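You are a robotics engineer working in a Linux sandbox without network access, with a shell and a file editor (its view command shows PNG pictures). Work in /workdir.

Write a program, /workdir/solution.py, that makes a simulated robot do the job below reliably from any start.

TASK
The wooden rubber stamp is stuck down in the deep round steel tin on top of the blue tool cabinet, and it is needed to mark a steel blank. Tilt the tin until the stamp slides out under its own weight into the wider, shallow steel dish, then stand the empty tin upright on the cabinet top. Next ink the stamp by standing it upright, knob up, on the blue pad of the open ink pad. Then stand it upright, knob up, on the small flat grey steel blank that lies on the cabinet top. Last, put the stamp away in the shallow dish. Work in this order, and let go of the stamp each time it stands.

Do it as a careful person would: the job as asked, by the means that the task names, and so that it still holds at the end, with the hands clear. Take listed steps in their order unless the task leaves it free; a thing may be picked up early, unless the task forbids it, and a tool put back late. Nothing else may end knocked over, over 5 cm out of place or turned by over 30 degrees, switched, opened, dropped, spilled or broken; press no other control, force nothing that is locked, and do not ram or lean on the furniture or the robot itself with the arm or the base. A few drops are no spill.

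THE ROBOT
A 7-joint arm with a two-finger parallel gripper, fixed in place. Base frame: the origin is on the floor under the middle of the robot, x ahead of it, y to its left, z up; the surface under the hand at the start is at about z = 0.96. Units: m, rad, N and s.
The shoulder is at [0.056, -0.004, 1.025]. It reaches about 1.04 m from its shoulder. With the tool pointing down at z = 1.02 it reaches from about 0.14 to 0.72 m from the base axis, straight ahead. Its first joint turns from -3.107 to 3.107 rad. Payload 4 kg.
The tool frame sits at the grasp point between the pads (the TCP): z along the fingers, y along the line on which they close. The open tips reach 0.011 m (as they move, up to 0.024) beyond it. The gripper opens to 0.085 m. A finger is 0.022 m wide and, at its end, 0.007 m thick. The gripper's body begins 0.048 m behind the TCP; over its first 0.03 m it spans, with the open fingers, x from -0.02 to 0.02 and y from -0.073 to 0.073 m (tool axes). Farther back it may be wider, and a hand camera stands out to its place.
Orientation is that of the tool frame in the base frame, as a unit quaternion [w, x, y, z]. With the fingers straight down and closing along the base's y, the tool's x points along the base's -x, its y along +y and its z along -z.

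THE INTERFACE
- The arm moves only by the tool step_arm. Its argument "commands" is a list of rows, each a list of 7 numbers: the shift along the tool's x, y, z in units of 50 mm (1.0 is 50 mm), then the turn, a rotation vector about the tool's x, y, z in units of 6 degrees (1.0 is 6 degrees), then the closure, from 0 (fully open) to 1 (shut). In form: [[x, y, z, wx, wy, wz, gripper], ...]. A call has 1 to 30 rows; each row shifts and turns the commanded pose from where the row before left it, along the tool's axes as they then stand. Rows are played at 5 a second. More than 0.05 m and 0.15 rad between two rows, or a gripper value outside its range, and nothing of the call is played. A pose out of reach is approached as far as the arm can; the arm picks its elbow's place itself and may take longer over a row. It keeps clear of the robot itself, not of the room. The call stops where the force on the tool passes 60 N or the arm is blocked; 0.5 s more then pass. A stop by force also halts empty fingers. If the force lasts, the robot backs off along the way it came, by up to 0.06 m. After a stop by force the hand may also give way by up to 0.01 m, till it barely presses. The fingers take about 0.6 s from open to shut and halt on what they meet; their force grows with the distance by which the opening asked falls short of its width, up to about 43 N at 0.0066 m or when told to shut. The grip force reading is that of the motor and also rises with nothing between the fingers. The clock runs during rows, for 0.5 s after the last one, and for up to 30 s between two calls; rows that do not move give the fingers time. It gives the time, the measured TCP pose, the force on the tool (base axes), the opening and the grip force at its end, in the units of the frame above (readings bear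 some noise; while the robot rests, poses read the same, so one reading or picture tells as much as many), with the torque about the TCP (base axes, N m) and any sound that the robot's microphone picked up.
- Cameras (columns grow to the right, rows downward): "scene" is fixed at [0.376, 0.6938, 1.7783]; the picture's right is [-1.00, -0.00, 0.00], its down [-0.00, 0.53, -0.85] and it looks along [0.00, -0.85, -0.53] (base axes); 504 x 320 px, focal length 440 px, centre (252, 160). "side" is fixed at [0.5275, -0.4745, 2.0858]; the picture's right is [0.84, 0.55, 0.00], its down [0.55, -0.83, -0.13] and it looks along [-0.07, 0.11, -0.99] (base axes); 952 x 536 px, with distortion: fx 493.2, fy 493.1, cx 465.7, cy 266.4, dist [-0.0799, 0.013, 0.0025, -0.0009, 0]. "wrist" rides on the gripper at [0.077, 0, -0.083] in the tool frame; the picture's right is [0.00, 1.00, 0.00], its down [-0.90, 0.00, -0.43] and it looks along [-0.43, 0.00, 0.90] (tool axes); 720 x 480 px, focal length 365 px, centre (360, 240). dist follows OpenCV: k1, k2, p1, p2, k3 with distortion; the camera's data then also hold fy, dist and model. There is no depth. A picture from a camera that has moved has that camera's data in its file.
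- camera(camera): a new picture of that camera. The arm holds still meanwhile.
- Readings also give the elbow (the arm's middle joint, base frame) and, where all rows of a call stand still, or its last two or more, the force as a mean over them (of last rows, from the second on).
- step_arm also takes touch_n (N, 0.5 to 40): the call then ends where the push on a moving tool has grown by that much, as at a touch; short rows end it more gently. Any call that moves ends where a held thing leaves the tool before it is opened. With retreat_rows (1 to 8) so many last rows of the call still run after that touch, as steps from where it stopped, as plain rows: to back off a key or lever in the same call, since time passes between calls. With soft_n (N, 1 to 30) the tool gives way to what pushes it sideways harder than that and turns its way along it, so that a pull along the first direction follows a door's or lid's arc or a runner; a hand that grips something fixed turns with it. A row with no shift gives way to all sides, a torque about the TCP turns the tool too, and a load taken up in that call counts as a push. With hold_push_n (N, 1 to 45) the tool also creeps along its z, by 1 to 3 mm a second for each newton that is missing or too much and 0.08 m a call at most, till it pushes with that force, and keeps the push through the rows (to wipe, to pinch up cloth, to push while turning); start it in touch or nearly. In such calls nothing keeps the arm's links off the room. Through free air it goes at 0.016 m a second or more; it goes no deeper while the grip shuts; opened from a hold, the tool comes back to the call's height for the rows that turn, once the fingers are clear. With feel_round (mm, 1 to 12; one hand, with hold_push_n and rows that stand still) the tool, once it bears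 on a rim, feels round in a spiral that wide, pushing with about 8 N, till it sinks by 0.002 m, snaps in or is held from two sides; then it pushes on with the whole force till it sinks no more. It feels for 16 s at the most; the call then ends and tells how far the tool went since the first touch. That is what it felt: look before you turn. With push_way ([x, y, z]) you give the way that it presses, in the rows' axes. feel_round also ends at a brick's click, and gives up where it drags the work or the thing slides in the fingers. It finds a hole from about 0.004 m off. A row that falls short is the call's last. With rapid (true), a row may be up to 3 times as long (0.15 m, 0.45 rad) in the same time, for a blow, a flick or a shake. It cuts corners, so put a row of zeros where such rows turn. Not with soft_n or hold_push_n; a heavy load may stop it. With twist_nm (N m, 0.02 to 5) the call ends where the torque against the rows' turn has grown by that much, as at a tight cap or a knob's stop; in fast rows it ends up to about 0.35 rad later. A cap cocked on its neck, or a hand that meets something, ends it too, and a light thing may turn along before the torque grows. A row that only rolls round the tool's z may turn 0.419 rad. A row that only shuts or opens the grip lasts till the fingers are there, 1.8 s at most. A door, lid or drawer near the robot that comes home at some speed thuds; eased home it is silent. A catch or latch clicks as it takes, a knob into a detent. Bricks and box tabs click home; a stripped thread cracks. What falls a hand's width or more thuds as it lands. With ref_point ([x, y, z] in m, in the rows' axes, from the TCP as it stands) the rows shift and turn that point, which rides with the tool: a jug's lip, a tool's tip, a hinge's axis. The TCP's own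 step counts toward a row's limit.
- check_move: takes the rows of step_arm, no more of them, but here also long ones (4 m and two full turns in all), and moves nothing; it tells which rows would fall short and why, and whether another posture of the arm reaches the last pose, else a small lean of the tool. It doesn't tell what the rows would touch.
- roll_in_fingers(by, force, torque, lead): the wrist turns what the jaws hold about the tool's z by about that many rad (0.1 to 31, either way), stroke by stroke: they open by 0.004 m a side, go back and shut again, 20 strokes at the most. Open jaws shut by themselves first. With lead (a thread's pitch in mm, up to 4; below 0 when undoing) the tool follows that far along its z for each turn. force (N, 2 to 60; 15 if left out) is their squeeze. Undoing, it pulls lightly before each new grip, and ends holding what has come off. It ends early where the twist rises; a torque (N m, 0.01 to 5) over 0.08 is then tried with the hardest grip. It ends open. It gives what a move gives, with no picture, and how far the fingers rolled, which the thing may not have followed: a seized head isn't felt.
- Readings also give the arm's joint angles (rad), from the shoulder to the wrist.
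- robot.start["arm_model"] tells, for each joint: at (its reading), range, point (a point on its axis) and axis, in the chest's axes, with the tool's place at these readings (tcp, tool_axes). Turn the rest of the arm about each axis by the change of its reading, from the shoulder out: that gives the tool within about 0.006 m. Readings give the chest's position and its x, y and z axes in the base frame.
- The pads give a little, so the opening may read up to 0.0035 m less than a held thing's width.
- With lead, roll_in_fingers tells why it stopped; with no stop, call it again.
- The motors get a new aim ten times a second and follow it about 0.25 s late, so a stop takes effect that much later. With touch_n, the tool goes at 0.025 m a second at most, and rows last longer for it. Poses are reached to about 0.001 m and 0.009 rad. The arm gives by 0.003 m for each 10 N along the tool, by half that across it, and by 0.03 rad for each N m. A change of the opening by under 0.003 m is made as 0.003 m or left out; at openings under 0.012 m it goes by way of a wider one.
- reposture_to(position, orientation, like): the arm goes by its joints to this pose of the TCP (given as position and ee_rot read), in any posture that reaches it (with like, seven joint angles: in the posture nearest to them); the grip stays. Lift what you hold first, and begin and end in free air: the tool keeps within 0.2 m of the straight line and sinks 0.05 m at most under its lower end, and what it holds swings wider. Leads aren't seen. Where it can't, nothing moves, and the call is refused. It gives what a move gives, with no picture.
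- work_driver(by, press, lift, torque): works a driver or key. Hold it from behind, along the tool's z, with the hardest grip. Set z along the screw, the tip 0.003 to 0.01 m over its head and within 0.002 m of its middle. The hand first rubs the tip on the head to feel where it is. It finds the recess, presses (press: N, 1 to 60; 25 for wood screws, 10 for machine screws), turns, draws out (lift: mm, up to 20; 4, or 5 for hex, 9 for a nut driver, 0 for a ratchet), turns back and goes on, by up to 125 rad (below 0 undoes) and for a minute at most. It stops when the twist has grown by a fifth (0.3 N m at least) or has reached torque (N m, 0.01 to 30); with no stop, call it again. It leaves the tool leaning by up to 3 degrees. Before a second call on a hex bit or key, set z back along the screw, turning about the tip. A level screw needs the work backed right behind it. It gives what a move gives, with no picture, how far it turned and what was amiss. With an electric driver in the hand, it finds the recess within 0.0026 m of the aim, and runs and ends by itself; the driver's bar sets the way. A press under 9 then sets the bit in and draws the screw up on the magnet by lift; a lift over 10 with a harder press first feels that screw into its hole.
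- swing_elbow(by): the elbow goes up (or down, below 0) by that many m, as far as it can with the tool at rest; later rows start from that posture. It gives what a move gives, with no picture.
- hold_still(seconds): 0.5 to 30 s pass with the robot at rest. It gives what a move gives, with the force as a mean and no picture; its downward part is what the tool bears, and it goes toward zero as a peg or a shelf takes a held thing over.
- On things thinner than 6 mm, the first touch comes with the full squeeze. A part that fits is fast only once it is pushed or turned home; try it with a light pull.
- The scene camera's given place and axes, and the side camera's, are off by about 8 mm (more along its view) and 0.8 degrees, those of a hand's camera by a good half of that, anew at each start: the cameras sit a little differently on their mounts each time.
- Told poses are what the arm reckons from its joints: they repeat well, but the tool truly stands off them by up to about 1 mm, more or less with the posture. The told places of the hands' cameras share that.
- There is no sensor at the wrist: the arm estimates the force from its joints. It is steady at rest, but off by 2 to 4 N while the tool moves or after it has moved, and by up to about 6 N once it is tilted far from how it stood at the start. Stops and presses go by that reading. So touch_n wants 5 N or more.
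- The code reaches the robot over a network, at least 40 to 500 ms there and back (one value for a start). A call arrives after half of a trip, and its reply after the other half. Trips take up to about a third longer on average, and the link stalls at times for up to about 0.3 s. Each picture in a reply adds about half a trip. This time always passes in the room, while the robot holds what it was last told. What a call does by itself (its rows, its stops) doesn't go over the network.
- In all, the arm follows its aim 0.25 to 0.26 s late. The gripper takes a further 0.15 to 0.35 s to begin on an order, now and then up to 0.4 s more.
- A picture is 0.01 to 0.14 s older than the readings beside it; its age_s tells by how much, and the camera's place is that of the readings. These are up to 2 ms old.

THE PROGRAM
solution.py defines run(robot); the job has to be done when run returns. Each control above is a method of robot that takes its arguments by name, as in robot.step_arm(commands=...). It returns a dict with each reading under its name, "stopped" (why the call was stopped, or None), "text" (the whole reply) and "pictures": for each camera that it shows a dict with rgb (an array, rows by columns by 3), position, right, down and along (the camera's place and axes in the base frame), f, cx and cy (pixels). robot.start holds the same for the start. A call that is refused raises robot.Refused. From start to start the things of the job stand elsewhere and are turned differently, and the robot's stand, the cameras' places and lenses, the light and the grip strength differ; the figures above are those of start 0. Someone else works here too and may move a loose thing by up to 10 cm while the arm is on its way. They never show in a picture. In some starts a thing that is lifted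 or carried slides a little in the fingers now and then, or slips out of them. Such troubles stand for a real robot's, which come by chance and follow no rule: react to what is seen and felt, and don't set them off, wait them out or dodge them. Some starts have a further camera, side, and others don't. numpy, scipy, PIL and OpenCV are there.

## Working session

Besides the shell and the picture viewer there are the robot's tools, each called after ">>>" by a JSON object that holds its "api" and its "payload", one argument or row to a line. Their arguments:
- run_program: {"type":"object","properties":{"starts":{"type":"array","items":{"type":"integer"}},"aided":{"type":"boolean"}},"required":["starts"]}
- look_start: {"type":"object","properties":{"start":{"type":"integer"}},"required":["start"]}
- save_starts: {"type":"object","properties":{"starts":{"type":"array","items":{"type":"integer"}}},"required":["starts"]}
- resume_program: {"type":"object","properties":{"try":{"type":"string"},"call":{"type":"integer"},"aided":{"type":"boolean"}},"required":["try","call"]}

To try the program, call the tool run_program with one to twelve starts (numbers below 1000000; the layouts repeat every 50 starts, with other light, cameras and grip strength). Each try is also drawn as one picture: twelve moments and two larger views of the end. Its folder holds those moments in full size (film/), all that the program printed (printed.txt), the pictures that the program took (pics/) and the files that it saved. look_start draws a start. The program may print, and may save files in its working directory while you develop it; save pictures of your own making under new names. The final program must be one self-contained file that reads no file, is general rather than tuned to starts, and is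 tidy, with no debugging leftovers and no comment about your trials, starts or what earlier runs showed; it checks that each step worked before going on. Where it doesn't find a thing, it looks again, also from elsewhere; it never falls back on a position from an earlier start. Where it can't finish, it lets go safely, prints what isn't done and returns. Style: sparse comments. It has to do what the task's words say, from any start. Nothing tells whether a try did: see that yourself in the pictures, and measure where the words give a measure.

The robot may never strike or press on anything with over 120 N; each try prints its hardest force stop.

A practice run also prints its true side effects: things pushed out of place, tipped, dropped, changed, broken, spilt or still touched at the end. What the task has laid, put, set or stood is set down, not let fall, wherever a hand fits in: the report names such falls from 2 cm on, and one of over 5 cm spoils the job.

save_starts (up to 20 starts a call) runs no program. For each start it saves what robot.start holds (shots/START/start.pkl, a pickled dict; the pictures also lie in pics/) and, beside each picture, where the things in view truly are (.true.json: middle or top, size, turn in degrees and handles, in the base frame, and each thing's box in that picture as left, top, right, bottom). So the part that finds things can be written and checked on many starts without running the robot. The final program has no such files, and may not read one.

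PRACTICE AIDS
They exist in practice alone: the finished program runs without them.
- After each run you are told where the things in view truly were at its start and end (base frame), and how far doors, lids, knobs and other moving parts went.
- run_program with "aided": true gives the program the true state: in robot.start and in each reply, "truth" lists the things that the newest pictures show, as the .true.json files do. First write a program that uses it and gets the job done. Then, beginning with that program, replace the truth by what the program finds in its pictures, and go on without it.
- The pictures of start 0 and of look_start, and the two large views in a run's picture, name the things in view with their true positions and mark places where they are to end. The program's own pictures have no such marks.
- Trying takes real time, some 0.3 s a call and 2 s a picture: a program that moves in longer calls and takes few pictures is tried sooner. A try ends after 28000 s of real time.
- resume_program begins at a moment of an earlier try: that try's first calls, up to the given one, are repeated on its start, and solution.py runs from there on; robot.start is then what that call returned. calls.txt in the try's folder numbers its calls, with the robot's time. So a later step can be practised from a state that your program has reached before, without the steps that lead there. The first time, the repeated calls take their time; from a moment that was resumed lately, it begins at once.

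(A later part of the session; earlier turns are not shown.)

View /workdir/v/m1.png

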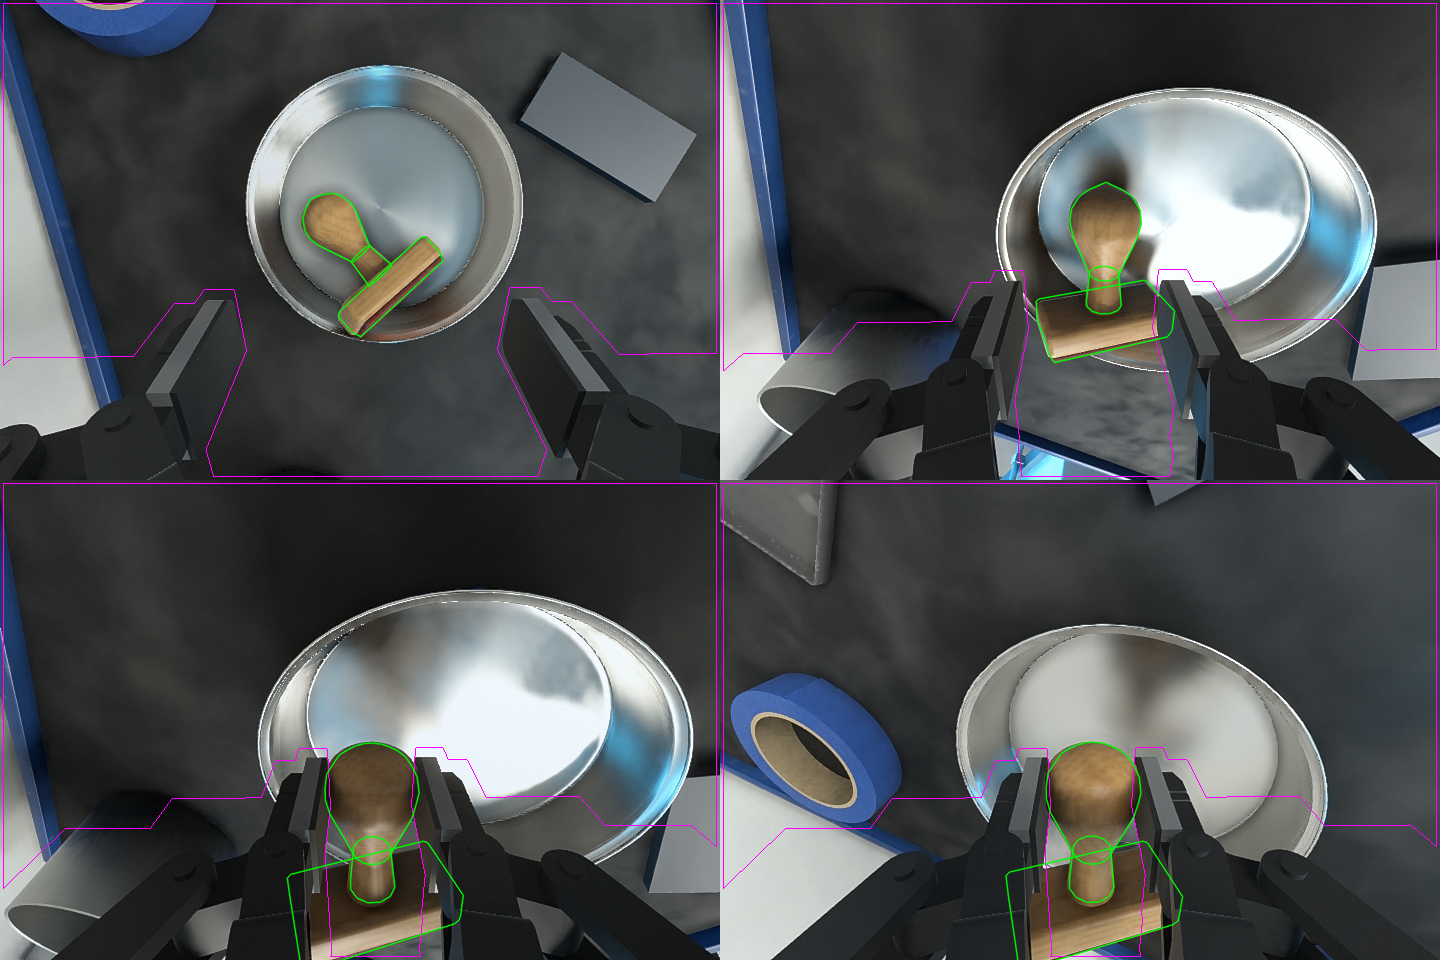

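>>> {"api": "run_program", "payload": {
  "starts": [0,1,2,3,4,5],
  "aided": true
}}

```text
start 0: the program ran to its end; ended at 188 s after 69 calls; force stops 0; side effects: none; picture: runs/010_start0/film.png
truly, at the start (base frame, m): scrap tin middle [0.55, -0.268, 0.997], turned -90.0 degrees; steel parts dish middle [0.509, -0.46, 0.981], turned -95.0 degrees; tool cabinet top top [0.476, -0.42, 0.96], turned -90.0 degrees; rubber stamp middle [0.55, -0.268, 1.003], turned -90.0 degrees; ink pad middle [0.348, -0.536, 0.968], turned 1.0 degrees; short steel blank middle [0.38, -0.257, 0.964], turned -77.0 degrees; top tool cabinet drawer middle [0.377, -0.42, 0.872], slid to 0.0 (shut 0.0, open 0.375)
truly, at the end (base frame, m): scrap tin middle [0.558, -0.255, 0.997], turned -95.0 degrees; steel parts dish middle [0.509, -0.46, 0.981], turned -95.0 degrees; tool cabinet top top [0.476, -0.42, 0.96], turned -90.0 degrees; rubber stamp middle [0.525, -0.441, 0.99], turned -83.0 degrees; ink pad middle [0.348, -0.536, 0.968], turned 1.0 degrees; short steel blank middle [0.38, -0.257, 0.964], turned -77.0 degrees; top tool cabinet drawer middle [0.377, -0.42, 0.872], slid to 0.0 (shut 0.0, open 0.375); masking tape middle [0.61, -0.618, 0.972], turned -90.0 degrees; second tool cabinet drawer middle [0.377, -0.42, 0.779], slid to 0.0 (shut 0.0, open 0.375)
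truly, parts that move: top tool cabinet drawer slides from 0 (shut) to 375 (open) mm: 0 at the start, 0 to 0 on the way, 0 at the end; second tool cabinet drawer slides from 0 (shut) to 375 (open) mm: 0 at the start, 0 to 0 on the way, 0 at the end; third tool cabinet drawer slides from 0 (shut) to 375 (open) mm: 0 at the start, 0 to 0 on the way, 0 at the end
2 cost 0.042
  move 10 t 168.1 at [0.512, -0.418, 1.086] miss 1.6 0.003 q [-0.64, 0.49, -0.05, 1.18, 0.33, 1.16, -0.8] dq 0.01 F [-1.1, -1.5, 1.3] w 0.085
picture 19 ('p tin', [0.558, -0.255, 0.997], -95.0, 0, None) ('stamp', [0.525, -0.441, 0.99], -83.0, 89, [[0.547, -0.438, 0.99]])
  find pad [0.35, -0.573] 1.0 0.951
  find dish [0.51, -0.462] 0.0 0.98
  stamp fit [0.526, -0.442, 0.986] [0.548, -0.439, 0.985] tilt 93 yaw 97 xz -0.006 q 0.837 [1703, 2724, 1525]
  stamp fit [0.526, -0.442, 0.986] [0.548, -0.439, 0.985] tilt 93 yaw 98 xz -0.087 q 0.856 [2872, 2758, 2758, 2443, 2445, 2018]
  choose plan_pick 0 tried 1 comfort 0.0 cost inf
  choose plan_pick 0 tried 1 comfort 0.0 cost inf
  choose plan_pick 0 tried 1 comfort 0.0 cost inf
  move 4 t 174.8 at [0.513, -0.417, 1.118] miss 1.5 0.0 q [-0.64, 0.49, -0.05, 1.07, 0.32, 1.26, -0.76] dq 0.01 F [-1.7, 0.4, 0.7] w 0.085
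  reposture [-0.736, 0.328, -0.0, 1.025, 0.315, 1.495, -0.812] [-0.714, 0.326, 0.042, 1.028, 0.298, 1.489, -0.801] 176.6
  choose plan_pick 0 tried 1 comfort 0.0 cost inf
  choose plan_pick 0 tried 1 comfort 0.0 cost inf
  choose plan_pick 0 tried 1 comfort 0.0 cost inf
there is no way to grip the stamp
  choose plan_look 384 tried 1 comfort 0.633 cost 0.042
  move 10 t 180.3 at [0.514, -0.416, 1.084] miss 1.0 0.005 q [-0.64, 0.5, -0.05, 1.17, 0.33, 1.16, -0.79] dq 0.02 F [0.0, -0.2, 0.1] w 0.085
picture 20 ('p tin', [0.558, -0.255, 0.997], -95.0, 0, None) ('stamp', [0.525, -0.441, 0.99], -83.0, 89, [[0.547, -0.438, 0.99]])
  find pad [0.35, -0.573] 1.0 0.931
  find dish [0.51, -0.462] 0.0 0.979
  stamp fit [0.526, -0.442, 0.987] [0.548, -0.439, 0.986] tilt 93 yaw 97 xz 0.032 q 0.828 [1660, 2719, 1497]
  stamp fit [0.526, -0.442, 0.986] [0.547, -0.439, 0.985] tilt 95 yaw 97 xz 0.098 q 0.854 [2858, 2766, 2729, 2467, 2411, 2014]
  choose plan_pick 0 tried 1 comfort 0.0 cost inf
  choose plan_pick 0 tried 1 comfort 0.0 cost inf
  choose plan_pick 0 tried 1 comfort 0.0 cost inf
  move 4 t 186.0 at [0.513, -0.416, 1.119] miss 0.9 0.0 q [-0.64, 0.49, -0.05, 1.07, 0.32, 1.27, -0.76] dq 0.01 F [-1.1, 0.3, -2.0] w 0.085
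  reposture [-0.736, 0.328, -0.0, 1.025, 0.315, 1.495, -0.812] [-0.712, 0.325, 0.044, 1.03, 0.297, 1.489, -0.796] 187.8
  choose plan_pick 0 tried 1 comfort 0.0 cost inf
  choose plan_pick 0 tried 1 comfort 0.0 cost inf
  choose plan_pick 0 tried 1 comfort 0.0 cost inf
there is no way to grip the stamp
Not done: ink the stamp; stand the stamp on the blank; put the stamp in the dish

start 1: the program ran to its end; ended at 190 s after 67 calls; force stops 0; side effects: none; picture: runs/010_start1/film.png
truly, at the start (base frame, m): scrap tin middle [0.6, -0.1, 0.997], turned -90.0 degrees; steel parts dish middle [0.59, -0.25, 0.981], turned -90.0 degrees; tool cabinet top top [0.526, -0.32, 0.96], turned -90.0 degrees; rubber stamp middle [0.6, -0.1, 1.003], turned -90.0 degrees; ink pad middle [0.436, -0.559, 0.968], turned 119.0 degrees; short steel blank middle [0.422, -0.195, 0.964], turned -136.0 degrees; top tool cabinet drawer middle [0.427, -0.32, 0.872], slid to 0.0 (shut 0.0, open 0.375)
truly, at the end (base frame, m): scrap tin middle [0.609, -0.08, 0.997], turned -95.0 degrees; steel parts dish middle [0.59, -0.25, 0.981], turned -90.0 degrees; tool cabinet top top [0.526, -0.32, 0.96], turned -90.0 degrees; rubber stamp middle [0.607, -0.227, 0.99], turned -81.0 degrees; ink pad middle [0.436, -0.559, 0.968], turned 119.0 degrees; short steel blank middle [0.422, -0.195, 0.964], turned -136.0 degrees; top tool cabinet drawer middle [0.427, -0.32, 0.872], slid to 0.0 (shut 0.0, open 0.375); masking tape middle [0.66, -0.45, 0.972], turned -90.0 degrees; second tool cabinet drawer middle [0.427, -0.32, 0.779], slid to 0.0 (shut 0.0, open 0.375)
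truly, parts that move: top tool cabinet drawer slides from 0 (shut) to 375 (open) mm: 0 at the start, 0 to 0 on the way, 0 at the end; second tool cabinet drawer slides from 0 (shut) to 375 (open) mm: 0 at the start, 0 to 0 on the way, 0 at the end; third tool cabinet drawer slides from 0 (shut) to 375 (open) mm: 0 at the start, 0 to 0 on the way, 0 at the end
ove 12 t 171.7 at [0.595, -0.197, 1.088] miss 2.1 0.006 q [-0.18, 0.48, -0.06, 1.18, 0.44, 1.33, -1.26] dq 0.02 F [-0.3, -0.2, -0.6] w 0.085
picture 19 ('p tin', [0.609, -0.08, 0.997], -95.0, 0, None) ('stamp', [0.607, -0.227, 0.99], -81.0, 89, [[0.628, -0.224, 0.99]])
  find dish [0.59, -0.248] 0.0 0.984
  find blank [0.423, -0.196] 42.0 0.573
  stamp fit [0.606, -0.226, 0.985] [0.628, -0.222, 0.984] tilt 94 yaw 100 xz -0.042 q 0.826 [1421, 2606, 1722]
  stamp fit [0.606, -0.226, 0.985] [0.628, -0.222, 0.983] tilt 95 yaw 101 xz -0.114 q 0.857 [2788, 2631, 2682, 2307, 2380, 1958]
  choose plan_pick 0 tried 1 comfort 0.0 cost inf
  choose plan_pick 0 tried 1 comfort 0.0 cost inf
  choose plan_pick 0 tried 1 comfort 0.0 cost inf
  move 4 t 176.2 at [0.595, -0.197, 1.119] miss 0.5 0.0 q [-0.18, 0.48, -0.06, 1.09, 0.43, 1.42, -1.22] dq 0.01 F [-0.5, 0.1, -1.2] w 0.085
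  reposture [-0.451, 0.297, -0.0, 1.068, 0.385, 1.578, -1.078] [-0.419, 0.297, 0.052, 1.07, 0.365, 1.571, -1.061] 178.8
  choose plan_pick 0 tried 1 comfort 0.0 cost inf
  choose plan_pick 0 tried 1 comfort 0.0 cost inf
  choose plan_pick 0 tried 1 comfort 0.0 cost inf
there is no way to grip the stamp
  choose plan_look 384 tried 1 comfort 0.645 cost 0.048
  move 12 t 183.1 at [0.595, -0.198, 1.085] miss 1.7 0.008 q [-0.18, 0.48, -0.06, 1.18, 0.44, 1.33, -1.26] dq 0.01 F [-0.5, -0.9, 0.1] w 0.085
picture 20 ('p tin', [0.609, -0.08, 0.997], -95.0, 0, None) ('stamp', [0.607, -0.227, 0.99], -81.0, 89, [[0.628, -0.224, 0.99]])
  find dish [0.59, -0.248] 0.0 0.984
  find blank [0.421, -0.194] 43.0 0.563
  stamp fit [0.607, -0.226, 0.986] [0.628, -0.222, 0.985] tilt 94 yaw 100 xz -0.051 q 0.817 [1453, 2600, 1709]
  stamp fit [0.606, -0.226, 0.985] [0.628, -0.222, 0.984] tilt 94 yaw 101 xz -0.119 q 0.847 [2768, 2610, 2670, 2309, 2393, 1872]
  choose plan_pick 0 tried 1 comfort 0.0 cost inf
  choose plan_pick 0 tried 1 comfort 0.0 cost inf
  choose plan_pick 0 tried 1 comfort 0.0 cost inf
  move 4 t 187.6 at [0.594, -0.199, 1.12] miss 1.0 0.0 q [-0.18, 0.48, -0.06, 1.08, 0.43, 1.43, -1.22] dq 0.01 F [-0.9, -0.4, -0.2] w 0.085
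  reposture [-0.451, 0.297, -0.0, 1.068, 0.385, 1.578, -1.078] [-0.421, 0.3, 0.056, 1.063, 0.361, 1.576, -1.058] 190.2
  choose plan_pick 0 tried 1 comfort 0.0 cost inf
  choose plan_pick 0 tried 1 comfort 0.0 cost inf
  choose plan_pick 0 tried 1 comfort 0.0 cost inf
there is no way to grip the stamp
Not done: ink the stamp; stand the stamp on the blank; put the stamp in the dish

start 2: the program ran to its end; ended at 277 s after 104 calls; force stops 0; side effects: none; picture: runs/010_start2/film.png
truly, at the start (base frame, m): scrap tin middle [0.55, -0.175, 0.997], turned -90.0 degrees; steel parts dish middle [0.499, -0.332, 0.981], turned 86.0 degrees; tool cabinet top top [0.476, -0.37, 0.96], turned -90.0 degrees; rubber stamp middle [0.55, -0.175, 1.003], turned -90.0 degrees; ink pad middle [0.401, -0.544, 0.968], turned -105.0 degrees; short steel blank middle [0.347, -0.343, 0.964], turned -47.0 degrees; top tool cabinet drawer middle [0.377, -0.37, 0.872], slid to 0.0 (shut 0.0, open 0.375)
truly, at the end (base frame, m): scrap tin middle [0.57, -0.136, 0.997], turned -80.0 degrees; steel parts dish middle [0.499, -0.332, 0.981], turned 86.0 degrees; tool cabinet top top [0.476, -0.37, 0.96], turned -90.0 degrees; rubber stamp middle [0.5, -0.333, 1.013], turned -46.0 degrees; ink pad middle [0.401, -0.544, 0.968], turned -105.0 degrees; short steel blank middle [0.347, -0.343, 0.964], turned -47.0 degrees; top tool cabinet drawer middle [0.377, -0.37, 0.872], slid to 0.0 (shut 0.0, open 0.375); masking tape middle [0.61, -0.525, 0.972], turned -90.0 degrees; second tool cabinet drawer middle [0.377, -0.37, 0.779], slid to 0.0 (shut 0.0, open 0.375); third tool cabinet drawer middle [0.377, -0.37, 0.685], slid to 0.0 (shut 0.0, open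 0.375)
truly, parts that move: top tool cabinet drawer slides from 0 (shut) to 375 (open) mm: 0 at the start, 0 to 0 on the way, 0 at the end; second tool cabinet drawer slides from 0 (shut) to 375 (open) mm: 0 at the start, 0 to 0 on the way, 0 at the end; third tool cabinet drawer slides from 0 (shut) to 375 (open) mm: 0 at the start, 0 to 0 on the way, 0 at the end; fourth tool cabinet drawer slides from 0 (shut) to 375 (open) mm: 0 at the start, 0 to 0 on the way, 0 at the end
0.18, -0.38, 1.2, 0.08, 1.5, -0.08] dq 0.03 F [1.5, -0.3, -2.3] w 0.031
picture 27 ('p tin', [0.57, -0.136, 0.997], -80.0, 0, None) ('stamp', [0.386, -0.328, 1.173], -46.0, 0, [[0.386, -0.327, 1.194]])
  find pad [0.366, -0.535] 75.0 0.988
  find dish [0.499, -0.333] 0.0 0.983
  find tin [0.567, -0.139] 0.0 0.786
  find blank [0.348, -0.346] 134.0 0.643
  find dish [0.499, -0.333] 0.0 0.983
  choose plan_set_down 18 tried 1 comfort 0.618 cost 0.079
  move 11 t 256.9 at [0.497, -0.331, 1.081] miss 1.0 0.007 q [-0.85, 0.41, -0.36, 1.3, 0.22, 1.21, -0.32] dq 0.04 F [-0.6, -0.1, -0.6] w 0.031
picture 28 ('p tin', [0.57, -0.136, 0.997], -80.0, 0, None) ('stamp', [0.5, -0.334, 1.051], -46.0, 0, [[0.5, -0.334, 1.073]])
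  stamp fit [0.498, -0.334, 1.048] [0.498, -0.333, 1.07] tilt 1 yaw 135 xz -0.01 q 0.943 [3252, 2963, 2974, 2486, 2510, 2736, 2691, 2384, 2359, 1984]
  find dish [0.498, -0.333] 0.0 0.976
  move 2 t 260.0 at [0.498, -0.331, 1.071] miss 0.6 0.005 q [-0.85, 0.42, -0.36, 1.31, 0.22, 1.19, -0.33] dq 0.01 F [0.6, 0.9, 0.0] w 0.031
  move 19 t 264.9 at [0.497, -0.33, 1.053] miss 1.2 0.004 q [-0.88, 0.43, -0.39, 1.36, 0.25, 1.14, -0.36] dq 0.04 F [1.1, 0.5, -1.0] w 0.031
  move 18 t 269.1 at [0.498, -0.331, 1.044] miss 9.0 0.009 q [-0.88, 0.43, -0.39, 1.39, 0.24, 1.1, -0.35] dq 0.02 F [0.0, -0.3, -0.5] w 0.031 stopped in row 16: the force on the tool changed by as much as was asked; the commanded pose now lies on the row's line, as far along as the tool got
  touched at -3.052
  grip 0.052 0.052 0.0 [0.0, -0.2, -0.7] [('mean force', [0.0, -0.25, -0.61])]
  move 5 t 272.6 at [0.497, -0.33, 1.094] miss 0.9 0.0 q [-0.87, 0.41, -0.39, 1.25, 0.22, 1.26, -0.32] dq 0.01 F [0.0, -0.1, -2.4] w 0.052
  grip 0.085 0.085 0.1 [0.0, -0.1, -2.4] [('mean force', [0.06, -0.16, -2.36])]
  choose plan_look 400 tried 1 comfort 0.613 cost 0.066
  move 6 t 276.4 at [0.476, -0.314, 1.111] miss 0.3 0.009 q [-0.91, 0.22, -0.39, 1.51, 0.23, 1.02, -0.33] dq 0.02 F [1.5, -0.9, -2.0] w 0.085
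picture 29 ('p tin', [0.57, -0.136, 0.997], -80.0, 0, None) ('stamp', [0.5, -0.333, 1.013], -46.0, 0, [[0.5, -0.333, 1.035]])
  find pad [0.367, -0.534] 76.0 0.732
  find dish [0.499, -0.333] 0.0 0.974
  find blank [0.349, -0.343] 134.0 0.655
  stamp fit [0.478, -0.311, 0.991] [0.493, -0.327, 0.989] tilt 96 yaw 42 xz -0.006 q 0.28 [584, 2297, 1956]
  stamp fit [0.5, -0.334, 1.011] [0.5, -0.334, 1.033] tilt 1 yaw 134 xz -0.003 q 0.909 [3376, 2029, 2022]
  find dish [0.499, -0.333] 0.0 0.974
Done.

start 3: the program ran to its end; ended at 183 s after 68 calls; force stops 0; side effects: none; picture: runs/010_start3/film.png
truly, at the start (base frame, m): scrap tin middle [0.6, -0.215, 0.997], turned -90.0 degrees; steel parts dish middle [0.59, -0.365, 0.981], turned -90.0 degrees; tool cabinet top top [0.526, -0.37, 0.96], turned -90.0 degrees; rubber stamp middle [0.6, -0.215, 1.003], turned -90.0 degrees; ink pad middle [0.497, -0.572, 0.968], turned 139.0 degrees; short steel blank middle [0.36, -0.131, 0.964], turned -28.0 degrees; top tool cabinet drawer middle [0.427, -0.37, 0.872], slid to 0.0 (shut 0.0, open 0.375)
truly, at the end (base frame, m): scrap tin middle [0.608, -0.154, 0.997], turned -79.0 degrees; steel parts dish middle [0.59, -0.365, 0.981], turned -90.0 degrees; tool cabinet top top [0.526, -0.37, 0.96], turned -90.0 degrees; rubber stamp middle [0.609, -0.355, 0.99], turned -82.0 degrees; ink pad middle [0.497, -0.572, 0.968], turned 139.0 degrees; short steel blank middle [0.36, -0.131, 0.964], turned -28.0 degrees; top tool cabinet drawer middle [0.427, -0.37, 0.872], slid to 0.0 (shut 0.0, open 0.375); masking tape middle [0.66, -0.565, 0.972], turned -90.0 degrees
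truly, parts that move: top tool cabinet drawer slides from 0 (shut) to 375 (open) mm: 0 at the start, 0 to 0 on the way, 0 at the end
643 cost 0.039
  move 11 t 162.6 at [0.6, -0.327, 1.091] miss 2.2 0.011 q [-0.41, 0.59, -0.06, 0.98, 0.4, 1.33, -1.0] dq 0.03 F [-0.9, 0.3, 0.6] w 0.085
picture 19 ('p tin', [0.608, -0.154, 0.997], -79.0, 0, None) ('stamp', [0.609, -0.355, 0.99], -82.0, 89, [[0.63, -0.351, 0.99]])
  find pad [0.496, -0.545] 50.0 0.465
  find dish [0.591, -0.366] 0.0 0.981
  stamp fit [0.61, -0.355, 0.986] [0.631, -0.352, 0.985] tilt 93 yaw 99 xz -0.035 q 0.819 [1264, 2667, 1861]
  stamp fit [0.609, -0.355, 0.986] [0.631, -0.352, 0.984] tilt 95 yaw 99 xz -0.103 q 0.856 [2824, 2682, 2736, 2437, 2446, 2021]
  choose plan_pick 0 tried 1 comfort 0.0 cost inf
  choose plan_pick 0 tried 1 comfort 0.0 cost inf
  choose plan_pick 0 tried 1 comfort 0.0 cost inf
  move 4 t 168.2 at [0.599, -0.328, 1.12] miss 0.9 0.002 q [-0.41, 0.59, -0.06, 0.89, 0.39, 1.41, -0.96] dq 0.01 F [-1.4, -0.2, 0.8] w 0.085
  reposture [-0.548, 0.362, -0.0, 0.975, 0.364, 1.57, -0.979] [-0.531, 0.358, 0.033, 0.981, 0.351, 1.562, -0.967] 170.7
  choose plan_pick 0 tried 1 comfort 0.0 cost inf
  choose plan_pick 0 tried 1 comfort 0.0 cost inf
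  choose plan_pick 0 tried 1 comfort 0.0 cost inf
there is no way to grip the stamp
  choose plan_look 395 tried 1 comfort 0.642 cost 0.037
  move 10 t 174.4 at [0.598, -0.328, 1.094] miss 2.0 0.004 q [-0.41, 0.58, -0.06, 1.0, 0.39, 1.32, -1.0] dq 0.02 F [-1.7, -1.9, 0.4] w 0.085
picture 20 ('p tin', [0.608, -0.154, 0.997], -79.0, 0, None) ('stamp', [0.609, -0.355, 0.99], -82.0, 89, [[0.63, -0.351, 0.99]])
  find pad [0.497, -0.543] 50.0 0.5
  find dish [0.592, -0.366] 0.0 0.981
  stamp fit [0.61, -0.355, 0.986] [0.632, -0.352, 0.986] tilt 92 yaw 98 xz -0.025 q 0.823 [1319, 2686, 1833]
  stamp fit [0.61, -0.355, 0.987] [0.631, -0.352, 0.985] tilt 94 yaw 99 xz -0.106 q 0.861 [2838, 2699, 2743, 2427, 2429, 2007]
  choose plan_pick 0 tried 1 comfort 0.0 cost inf
  choose plan_pick 0 tried 1 comfort 0.0 cost inf
  choose plan_pick 0 tried 1 comfort 0.0 cost inf
  move 4 t 180.1 at [0.598, -0.328, 1.12] miss 0.6 0.002 q [-0.41, 0.58, -0.06, 0.91, 0.39, 1.4, -0.96] dq 0.01 F [-2.1, -1.8, 0.5] w 0.085
  reposture [-0.548, 0.362, -0.0, 0.975, 0.364, 1.57, -0.979] [-0.534, 0.363, 0.03, 0.974, 0.349, 1.567, -0.972] 182.5
  choose plan_pick 0 tried 1 comfort 0.0 cost inf
  choose plan_pick 0 tried 1 comfort 0.0 cost inf
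  choose plan_pick 0 tried 1 comfort 0.0 cost inf
there is no way to grip the stamp
Not done: ink the stamp; stand the stamp on the blank; put the stamp in the dish

start 4: the program ran to its end; ended at 227 s after 79 calls; force stops 0; side effects: none; picture: runs/010_start4/film.png
truly, at the start (base frame, m): scrap tin middle [0.55, -0.116, 0.997], turned -90.0 degrees; steel parts dish middle [0.505, -0.299, 0.981], turned -89.0 degrees; tool cabinet top top [0.476, -0.37, 0.96], turned -90.0 degrees; rubber stamp middle [0.55, -0.116, 1.003], turned -90.0 degrees; ink pad middle [0.34, -0.404, 0.968], turned 87.0 degrees; short steel blank middle [0.314, -0.098, 0.964], turned 124.0 degrees
truly, at the end (base frame, m): scrap tin middle [0.563, -0.126, 0.997], turned -81.0 degrees; steel parts dish middle [0.505, -0.299, 0.981], turned -89.0 degrees; tool cabinet top top [0.476, -0.37, 0.96], turned -90.0 degrees; rubber stamp middle [0.522, -0.273, 0.99], turned -79.0 degrees; ink pad middle [0.34, -0.404, 0.968], turned 87.0 degrees; short steel blank middle [0.314, -0.098, 0.964], turned 124.0 degrees; masking tape middle [0.61, -0.466, 0.972], turned -90.0 degrees; top tool cabinet drawer middle [0.377, -0.37, 0.872], slid to 0.0 (shut 0.0, open 0.375); second tool cabinet drawer middle [0.377, -0.37, 0.779], slid to 0.0 (shut 0.0, open 0.375)
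truly, parts that move: top tool cabinet drawer slides from 0 (shut) to 375 (open) mm: 0 at the start, 0 to 0 on the way, 0 at the end; second tool cabinet drawer slides from 0 (shut) to 375 (open) mm: 0 at the start, 0 to 0 on the way, 0 at the end; third tool cabinet drawer slides from 0 (shut) to 375 (open) mm: 0 at the start, 0 to 0 on the way, 0 at the end
ost 0.033
  move 10 t 210.5 at [0.502, -0.248, 1.093] miss 2.5 0.008 q [-0.44, 0.22, -0.1, 1.54, 0.34, 1.06, -0.83] dq 0.04 F [0.0, 1.2, -1.2] w 0.085
picture 24 ('p tin', [0.563, -0.126, 0.997], -81.0, 0, None) ('stamp', [0.522, -0.273, 0.99], -79.0, 89, [[0.543, -0.269, 0.99]])
  find pad [0.376, -0.403] 86.0 0.986
  find dish [0.504, -0.299] 0.0 0.984
  stamp fit [0.522, -0.272, 0.986] [0.543, -0.268, 0.986] tilt 92 yaw 102 xz -0.062 q 0.835 [1594, 2735, 1800]
  stamp fit [0.522, -0.272, 0.986] [0.543, -0.268, 0.985] tilt 93 yaw 102 xz -0.142 q 0.859 [2859, 2682, 2739, 2331, 2477, 1937]
  choose plan_pick 0 tried 1 comfort 0.0 cost inf
  choose plan_pick 0 tried 1 comfort 0.0 cost inf
  choose plan_pick 0 tried 1 comfort 0.0 cost inf
  move 4 t 215.1 at [0.503, -0.248, 1.12] miss 0.8 0.0 q [-0.43, 0.22, -0.1, 1.47, 0.32, 1.14, -0.8] dq 0.01 F [-0.4, 3.1, -1.2] w 0.085
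  reposture [-0.539, 0.051, -0.0, 1.514, 0.529, 1.094, -0.9] [-0.508, 0.052, 0.031, 1.517, 0.531, 1.091, -0.901] 217.2
  choose plan_pick 0 tried 1 comfort 0.0 cost inf
  choose plan_pick 0 tried 1 comfort 0.0 cost inf
  choose plan_pick 0 tried 1 comfort 0.0 cost inf
there is no way to grip the stamp
  choose plan_look 391 tried 1 comfort 0.61 cost 0.034
  move 10 t 220.6 at [0.503, -0.248, 1.092] miss 1.7 0.004 q [-0.41, 0.23, -0.08, 1.54, 0.33, 1.06, -0.83] dq 0.02 F [1.0, 2.4, -1.5] w 0.085
picture 25 ('p tin', [0.563, -0.126, 0.997], -81.0, 0, None) ('stamp', [0.522, -0.273, 0.99], -79.0, 89, [[0.543, -0.269, 0.99]])
  find pad [0.376, -0.403] 86.0 0.986
  find dish [0.504, -0.299] 0.0 0.983
  stamp fit [0.522, -0.272, 0.987] [0.543, -0.268, 0.986] tilt 91 yaw 101 xz -0.049 q 0.809 [1571, 2705, 1792]
  stamp fit [0.522, -0.272, 0.986] [0.543, -0.268, 0.985] tilt 92 yaw 102 xz -0.105 q 0.837 [2848, 2674, 2713, 2310, 2458, 1934]
  choose plan_pick 0 tried 1 comfort 0.0 cost inf
  choose plan_pick 0 tried 1 comfort 0.0 cost inf
  choose plan_pick 0 tried 1 comfort 0.0 cost inf
  move 4 t 225.1 at [0.503, -0.248, 1.12] miss 0.6 0.0 q [-0.41, 0.22, -0.07, 1.46, 0.32, 1.14, -0.79] dq 0.01 F [1.0, 1.7, -0.9] w 0.085
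  reposture [-0.539, 0.051, -0.0, 1.514, 0.529, 1.094, -0.9] [-0.487, 0.049, 0.061, 1.518, 0.52, 1.087, -0.89] 227.2
  choose plan_pick 0 tried 1 comfort 0.0 cost inf
  choose plan_pick 0 tried 1 comfort 0.0 cost inf
  choose plan_pick 0 tried 1 comfort 0.0 cost inf
there is no way to grip the stamp
Not done: ink the stamp; stand the stamp on the blank; put the stamp in the dish

start 5: the program ran to its end; ended at 253 s after 100 calls; force stops 0; side effects: none; picture: runs/010_start5/film.png
truly, at the start (base frame, m): scrap tin middle [0.6, -0.247, 0.997], turned -90.0 degrees; steel parts dish middle [0.566, -0.437, 0.981], turned 93.0 degrees; tool cabinet top top [0.526, -0.42, 0.96], turned -90.0 degrees; rubber stamp middle [0.6, -0.247, 1.003], turned -90.0 degrees; ink pad middle [0.387, -0.383, 0.968], turned 7.0 degrees; short steel blank middle [0.422, -0.233, 0.964], turned -110.0 degrees
truly, at the end (base frame, m): scrap tin middle [0.598, -0.224, 0.997], turned -58.0 degrees; steel parts dish middle [0.566, -0.437, 0.981], turned 93.0 degrees; tool cabinet top top [0.526, -0.42, 0.96], turned -90.0 degrees; rubber stamp middle [0.345, -0.297, 0.978], turned 80.0 degrees; ink pad middle [0.386, -0.386, 0.968], turned 9.0 degrees; short steel blank middle [0.422, -0.233, 0.964], turned -110.0 degrees; top tool cabinet drawer middle [0.427, -0.42, 0.872], slid to 0.0 (shut 0.0, open 0.375); masking tape middle [0.66, -0.597, 0.972], turned -90.0 degrees; second tool cabinet drawer middle [0.427, -0.42, 0.779], slid to 0.0 (shut 0.0, open 0.375)
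truly, parts that move: top tool cabinet drawer slides from 0 (shut) to 375 (open) mm: 0 at the start, 0 to 0 on the way, 0 at the end; second tool cabinet drawer slides from 0 (shut) to 375 (open) mm: 0 at the start, 0 to 0 on the way, 0 at the end; third tool cabinet drawer slides from 0 (shut) to 375 (open) mm: 0 at the start, 0 to 0 on the way, 0 at the end; fourth tool cabinet drawer slides from 0 (shut) to 375 (open) mm: 0 at the start, 0 to 0 on the way, 0 at the end
.611 cost 0.082
  move 13 t 235.0 at [0.362, -0.271, 1.081] miss 1.4 0.006 q [-0.4, 0.22, 0.02, 1.58, 0.44, 1.4, -1.77] dq 0.01 F [-0.8, -1.6, 0.0] w 0.085
picture 27 ('p tin', [0.598, -0.224, 0.997], -58.0, 0, None) ('stamp', [0.345, -0.297, 0.978], 80.0, 97, [[0.323, -0.293, 0.975]])
  find pad [0.391, -0.421] 9.0 1.003
  find blank [0.422, -0.231] 70.0 0.876
  stamp fit [0.344, -0.297, 0.975] [0.322, -0.294, 0.974] tilt 92 yaw -99 xz 0.051 q 0.542 [1251, 1840, 933]
  stamp fit [0.344, -0.297, 0.974] [0.322, -0.294, 0.974] tilt 92 yaw -99 xz 0.169 q 0.556 [1968, 1712, 1874, 1441, 1409, 1319]
  choose plan_pick 0 tried 1 comfort 0.0 cost inf
  choose plan_pick 0 tried 1 comfort 0.0 cost inf
  choose plan_pick 0 tried 1 comfort 0.0 cost inf
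  move 4 t 240.3 at [0.362, -0.272, 1.12] miss 0.6 0.004 q [-0.39, 0.21, 0.02, 1.48, 0.43, 1.51, -1.71] dq 0.01 F [-0.4, -0.9, 0.1] w 0.085
  reposture [-0.466, 0.443, -0.0, 0.994, 0.683, 1.543, -1.329] [-0.461, 0.447, 0.016, 0.984, 0.672, 1.546, -1.316] 242.3
  choose plan_pick 0 tried 1 comfort 0.0 cost inf
  choose plan_pick 0 tried 1 comfort 0.0 cost inf
  choose plan_pick 0 tried 1 comfort 0.0 cost inf
there is no way to grip the stamp
  choose plan_look 400 tried 1 comfort 0.61 cost 0.083
  move 13 t 245.7 at [0.363, -0.272, 1.079] miss 1.1 0.014 q [-0.43, 0.22, -0.03, 1.59, 0.45, 1.39, -1.78] dq 0.03 F [-1.0, -0.8, 0.4] w 0.085
picture 28 ('p tin', [0.598, -0.224, 0.997], -58.0, 0, None) ('stamp', [0.345, -0.297, 0.978], 80.0, 97, [[0.323, -0.293, 0.975]])
  find pad [0.391, -0.421] 9.0 0.994
  find blank [0.422, -0.231] 70.0 0.875
  stamp fit [0.344, -0.297, 0.975] [0.322, -0.294, 0.974] tilt 91 yaw -99 xz 0.074 q 0.533 [1227, 1818, 926]
  stamp fit [0.344, -0.297, 0.975] [0.322, -0.294, 0.974] tilt 92 yaw -99 xz 0.16 q 0.562 [1978, 1709, 1842, 1434, 1390, 1294]
  choose plan_pick 0 tried 1 comfort 0.0 cost inf
  choose plan_pick 0 tried 1 comfort 0.0 cost inf
  choose plan_pick 0 tried 1 comfort 0.0 cost inf
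  move 4 t 251.3 at [0.364, -0.272, 1.12] miss 0.7 0.003 q [-0.43, 0.21, -0.02, 1.48, 0.44, 1.51, -1.73] dq 0.01 F [-1.8, 0.3, -0.5] w 0.085
  reposture [-0.466, 0.443, -0.0, 0.994, 0.683, 1.543, -1.329] [-0.452, 0.443, 0.033, 0.991, 0.667, 1.534, -1.319] 253.4
  choose plan_pick 0 tried 1 comfort 0.0 cost inf
  choose plan_pick 0 tried 1 comfort 0.0 cost inf
  choose plan_pick 0 tried 1 comfort 0.0 cost inf
there is no way to grip the stamp
Not done: stand the stamp on the blank; put the stamp in the dish
```

```bash
cd /workdir; cat build.sh; wc -l src/*; cat src/a_geom.py src/dbg.py src/b_arm.py
```

```text
#!/bin/bash
cd /workdir
if [ "$1" = final ]; then cat src/a_geom.py src/b_arm.py src/c_vision.py src/d_fit.py src/e_room.py src/e_plan.py src/f_job.py | grep -v '#DBG' > solution.py
else cat src/a_geom.py src/dbg.py src/b_arm.py src/c_vision.py src/d_fit.py src/e_room.py src/e_plan.py src/f_job.py > lib0.py; [ "$1" = lib ] || cp lib0.py solution.py; fi
python3 -m py_compile solution.py lib0.py
  115 src/a_geom.py
  138 src/b_arm.py
  252 src/c_vision.py
  139 src/d_fit.py
    5 src/dbg.py
  213 src/e_plan.py
  158 src/e_room.py
  416 src/f_job.py
 1436 total
"""Pour the stamp out of its tin, stand it on the ink pad and on the blank, and put it in the dish."""
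import cv2
import numpy as np
from scipy import ndimage
from scipy.optimize import least_squares
from scipy.spatial.transform import Rotation

TOP = 0.96
CABINET = (0.656, 0.436)
TIN_R, TIN_H = 0.055, 0.075
DISH_R, DISH_H, DISH_FLOOR_R, DISH_FLOOR = 0.074, 0.042, 0.058, 0.014
TAPE_R, TAPE_H = 0.056, 0.025
PAD, PAD_H = (0.100, 0.063), 0.013
BLANK, BLANK_H = (0.100, 0.050), 0.008
KNOB, KNOB_R, NECK = 0.061, 0.016, 0.031
OPEN = 0.085
UP = np.array([0.0, 0.0, 1.0])
DEG = np.pi / 180


class Trouble(Exception):
    """A step that did not work."""


# ---------------------------------------------------------------- geometry

def pose(p=(0, 0, 0), R=np.eye(3)):
    p, R = np.asarray(p, float), np.asarray(R, float)
    T = np.zeros(np.broadcast_shapes(p.shape[:-1], R.shape[:-2]) + (4, 4))
    T[..., :3, :3], T[..., :3, 3], T[..., 3, 3] = R, p, 1
    return T


def turn(axis, angle):
    """Turn about coordinate axis 0, 1 or 2."""
    angle = np.asarray(angle, float)
    i, j = (axis + 1) % 3, (axis + 2) % 3
    T = np.zeros(angle.shape + (4, 4))
    T[..., 3, 3] = T[..., axis, axis] = 1
    T[..., i, i] = T[..., j, j] = np.cos(angle)
    T[..., j, i] = np.sin(angle)
    T[..., i, j] = -T[..., j, i]
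    return T


def shift(x=0.0, y=0.0, z=0.0):
    return pose(np.stack(np.broadcast_arrays(x, y, z), -1))


def twist(v):
    """Pose from a shift and a rotation vector."""
    return pose(v[:3], Rotation.from_rotvec(v[3:6]).as_matrix())


def inv(T):
    return np.linalg.inv(T)


def apply(T, points):
    return np.asarray(points) @ np.swapaxes(T[..., :3, :3], -1, -2) + T[..., None, :3, 3]


def along(T, height):
    """The point at that height on the pose's z axis."""
    return T[..., :3, 3] + height * T[..., :3, 2]


def rotvec(T):
    return Rotation.from_matrix(T[..., :3, :3]).as_rotvec()


def norm(v):
    return np.linalg.norm(v, axis=-1)


def wrap(angle, period=2 * np.pi):
    return (angle + period / 2) % period - period / 2


def bearing(v):
    return np.arctan2(v[..., 1], v[..., 0])


def tilt(T):
    return np.arccos(np.clip(T[..., 2, 2], -1, 1))


def standing(x, y, yaw=0.0, z=TOP):
    return shift(x, y, z) @ turn(2, yaw)


def hand_down(yaw, lean=0.0):
    """Fingers down with the camera towards yaw, then leant so that they point that way."""
    return turn(2, yaw) @ turn(0, np.pi) @ turn(1, lean)


def subdivide(start, poses, step, angle):
    out = []
    for T in poses:
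        d, w = T[:3, 3] - start[:3, 3], rotvec(inv(start) @ T)
        n = max(1, int(np.ceil(max(norm(d) / step, norm(w) / angle))))
        t = np.arange(1, n + 1)[:, None] / n
        out.extend(pose(start[:3, 3] + t * d, start[:3, :3] @ Rotation.from_rotvec(t * w).as_matrix()))
        start = T
    return np.array(out)


def ring(radius, z=0.0, n=48):
    a = np.arange(n) * 2 * np.pi / n
    return np.stack([radius * np.cos(a), radius * np.sin(a), np.full(n, z)], -1)


def grid(*axes):
    return [a.ravel() for a in np.meshgrid(*axes, indexing="ij")]


import pickle, time
USUAL = ('stopped', 'text', 't', 'position', 'ee_rot', 'contact_force', 'ft_torque', 'width', 'grip_force', 'joint angles', 'elbow', "joints allow a turn about the tool's z of", 'chest position', 'chest axes', 'truth', 'pictures')
def log(*a):
    print(*[np.round(x, 3).tolist() if isinstance(x, (np.ndarray, float, np.floating)) else x for x in a if not (x is None or (isinstance(x, list) and not x))])

# ---------------------------------------------------------------- the arm

def tip_reach(width):
    return np.interp(width, [0.0, 0.025, 0.047, 0.065, OPEN], [0.024, 0.024, 0.022, 0.018, 0.011])


def hand_balls(width):
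    """Balls (x, y, z, radius) in the tool frame that cover the hand; the pads come first."""
    half, tip = width / 2, tip_reach(width)
    pads = [(x, s * (half + y), tip - z, 0.004) for s in (-1, 1) for x in (-0.007, 0.007)
            for y, z in ((0.004, 0.004), (0.004, 0.018), (0.004, 0.032), (0.009, 0.011), (0.009, 0.025))]
    links = []
    for s in (-1, 1):
        for t in np.linspace(0, 1, 4):
            inner = (1 - t) * np.array([half + 0.007, tip - 0.046]) + t * np.array([0.013, -0.075])
            outer = (1 - t) * np.array([half + 0.022, tip - 0.047]) + t * np.array([0.062, -0.08])
            links += [(x, s * inner[0], inner[1], 0.008) for x in (-0.011, 0.011)]
            links += [(x, s * outer[0], outer[1], 0.008) for x in (-0.006, 0.006)]
    body = [(0, y, -0.07, 0.022) for y in (-0.018, 0.018)]
    body += [(0, 0, z, 0.04) for z in np.arange(-0.115, -0.28, -0.04)] + [(0, 0, -0.31, 0.055)]
    body += [(0.083, 0, -0.1, 0.021), (0.05, 0, -0.112, 0.01)]
    body += [(-0.044, y, z, 0.016) for y in (-0.009, 0.009) for z in (-0.093, -0.114)]
    body += [(0.058, y, -0.155, 0.023) for y in (-0.028, 0, 0.028)]
    return np.array(pads + links + body)


PAD_BALLS = 20


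class Kinematics:
    """The arm as shoulder, elbow and wrist; it follows rows with the least joint motion."""

    def __init__(self, start):
        model = start["arm_model"]
        point = np.array(model["point"])
        self.shoulder = np.array(start["chest position"]) + [point[0, 0], point[0, 1], point[1, 2]]
        self.upper, self.fore = norm(point[3] - point[1]), norm(point[5] - point[3])
        self.hand = norm(model["tcp"] - point[5])
        self.low, self.high = np.array(model["range"]).T
        self.low[3] = 0.2

    def chain(self, q):
        upper = turn(2, q[..., 0]) @ turn(1, q[..., 1])
        fore = upper @ turn(2, -q[..., 2]) @ turn(1, q[..., 3])
        wrist = fore @ turn(2, -q[..., 4])
        T = wrist @ turn(1, q[..., 5]) @ turn(2, np.pi - q[..., 6])
        e = self.shoulder + self.upper * upper[..., :3, 2]
        w = e + self.fore * fore[..., :3, 2]
        T[..., :3, 3] = w + self.hand * T[..., :3, 2]
        return T, e, w, (upper, fore, wrist)

    def solve(self, T, branch):
        """Joints with the elbow up; branch is the sign of the wrist's bend."""
        w = T[..., :3, 3] - self.hand * T[..., :3, 2] - self.shoulder
        c = (norm(w) ** 2 - self.upper ** 2 - self.fore ** 2) / (2 * self.upper * self.fore)
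        q4 = np.arccos(np.clip(c, -1, 1))
        q1 = bearing(w)
        q2 = np.arctan2(norm(w[..., :2]), w[..., 2]) - np.arctan2(
            self.fore * np.sin(q4), self.upper + self.fore * np.cos(q4))
        M = turn(1, -q2 - q4) @ turn(2, -q1) @ T @ turn(2, np.pi)
        q5 = -np.arctan2(branch * M[..., 1, 2], branch * M[..., 0, 2])
        q7 = -np.arctan2(branch * M[..., 2, 1], -branch * M[..., 2, 0])
        return np.stack([q1, q2, 0 * q1, q4, q5, branch * tilt(M), q7], -1)

    def margin(self, q):
        """Room to the joints' ends; the rolling joints drift, so they need more."""
        room = np.minimum(q - self.low, self.high - q)
        return (room * [1, 1, 0.5, 1, 0.5, 1.5, 0.5]).min(-1)

    def ease(self, T):
        return np.maximum(self.margin(self.solve(T, 1)), self.margin(self.solve(T, -1)))

    def drawn_in(self, T, least):
        """The poses moved towards the shoulder, by least or as far as an easy reach asks."""
        w = T[..., :3, 3] - self.hand * T[..., :3, 2] - self.shoulder
        reach = np.sqrt(np.maximum((0.945 * (self.upper + self.fore)) ** 2 - (w[..., 2] + 0.03) ** 2, 0))
        share = np.maximum(np.maximum(norm(w[..., :2]) - reach, least), 0) / norm(w[..., :2])
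        return shift(-share * w[..., 0], -share * w[..., 1]) @ T

    def follow(self, q, poses):
        out = []
        for goal in subdivide(self.chain(q)[0], poses, 0.025, 0.1):
            for _ in range(2):
                T, e, w, (upper, fore, wrist) = self.chain(q)
                axes = np.array([UP, upper[:3, 1], -upper[:3, 2], fore[:3, 1], -fore[:3, 2],
                                 wrist[:3, 1], -T[:3, 2]])
                pivots = np.array([self.shoulder] * 3 + [e, e, w, w])
                J = np.hstack([np.cross(axes, T[:3, 3] - pivots), axes]).T
                miss = np.r_[goal[:3, 3] - T[:3, 3], rotvec(goal @ inv(T))]
                q = q + J.T @ np.linalg.solve(J @ J.T + 1e-5 * np.eye(6), miss)
            out.append(q)
        return np.array(out)


class Arm:
    def __init__(self, robot):
        self.robot = robot
        self.kin = Kinematics(robot.start)
        self.closure = 0.0
        self.read(robot.start)

    def read(self, reply):
        w, x, y, z = reply["ee_rot"]
        self.T = pose(reply["position"], Rotation.from_quat([x, y, z, w]).as_matrix())
        self.q = np.array(reply["joint angles"])
        self.width = reply["width"]
        self.force = np.array(reply["contact_force"])
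        self.stopped = reply["stopped"]
        self.reply = reply  #DBG

    def move(self, poses, step=0.03, angle=0.12, **options):
        """Go through the poses; False if the arm stopped or fell short."""
        path = subdivide(self.T, poses, step, angle)
        for part in np.array_split(path, (len(path) + 27) // 28):
            part = subdivide(self.T, part, 0.048, 0.145)[:30]
            steps = inv(np.concatenate([[self.T], part[:-1]])) @ part
            rows = np.c_[steps[:, :3, 3] / 0.05, rotvec(steps) / (6 * DEG), np.full(len(part), self.closure)]
            pred = self.kin.follow(self.q, part)[-1]  #DBG
            self.read(self.robot.step_arm(commands=rows.tolist(), **options))
            miss = inv(self.T) @ part[-1]
            log('  move', len(rows), 't', self.reply['t'], 'at', self.T[:3, 3], 'miss', round(norm(miss[:3, 3]) * 1000, 1), norm(rotvec(miss)), 'q', np.round(self.q, 2), 'dq', round(np.abs(pred - self.q).max(), 2), 'F', self.force, 'w', self.width, self.stopped, [(k, v) for k, v in self.reply.items() if k not in USUAL and 'stopped' not in k])  #DBG
            if self.stopped or norm(miss[:3, 3]) > 0.012 or norm(rotvec(miss)) > 0.08:
                return False
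        return True

    def grip(self, width):
        self.closure = float(np.clip(1 - width / OPEN, 0, 1))
        self.read(self.robot.step_arm(commands=[[0, 0, 0, 0, 0, 0, self.closure]]))
        log('  grip', width, self.width, self.reply['grip_force'], self.force, self.stopped, [(k, v) for k, v in self.reply.items() if k not in USUAL])  #DBG

    def reposture(self, T, q):
        x, y, z, w = Rotation.from_matrix(T[:3, :3]).as_quat()
        try:
            self.read(self.robot.reposture_to(position=T[:3, 3].tolist(), orientation=[w, x, y, z], like=q.tolist()))
        except self.robot.Refused as refusal:
            print("the arm keeps its posture:", refusal)
        log('  reposture', q, self.q, self.reply['t'], self.stopped)  #DBG
```

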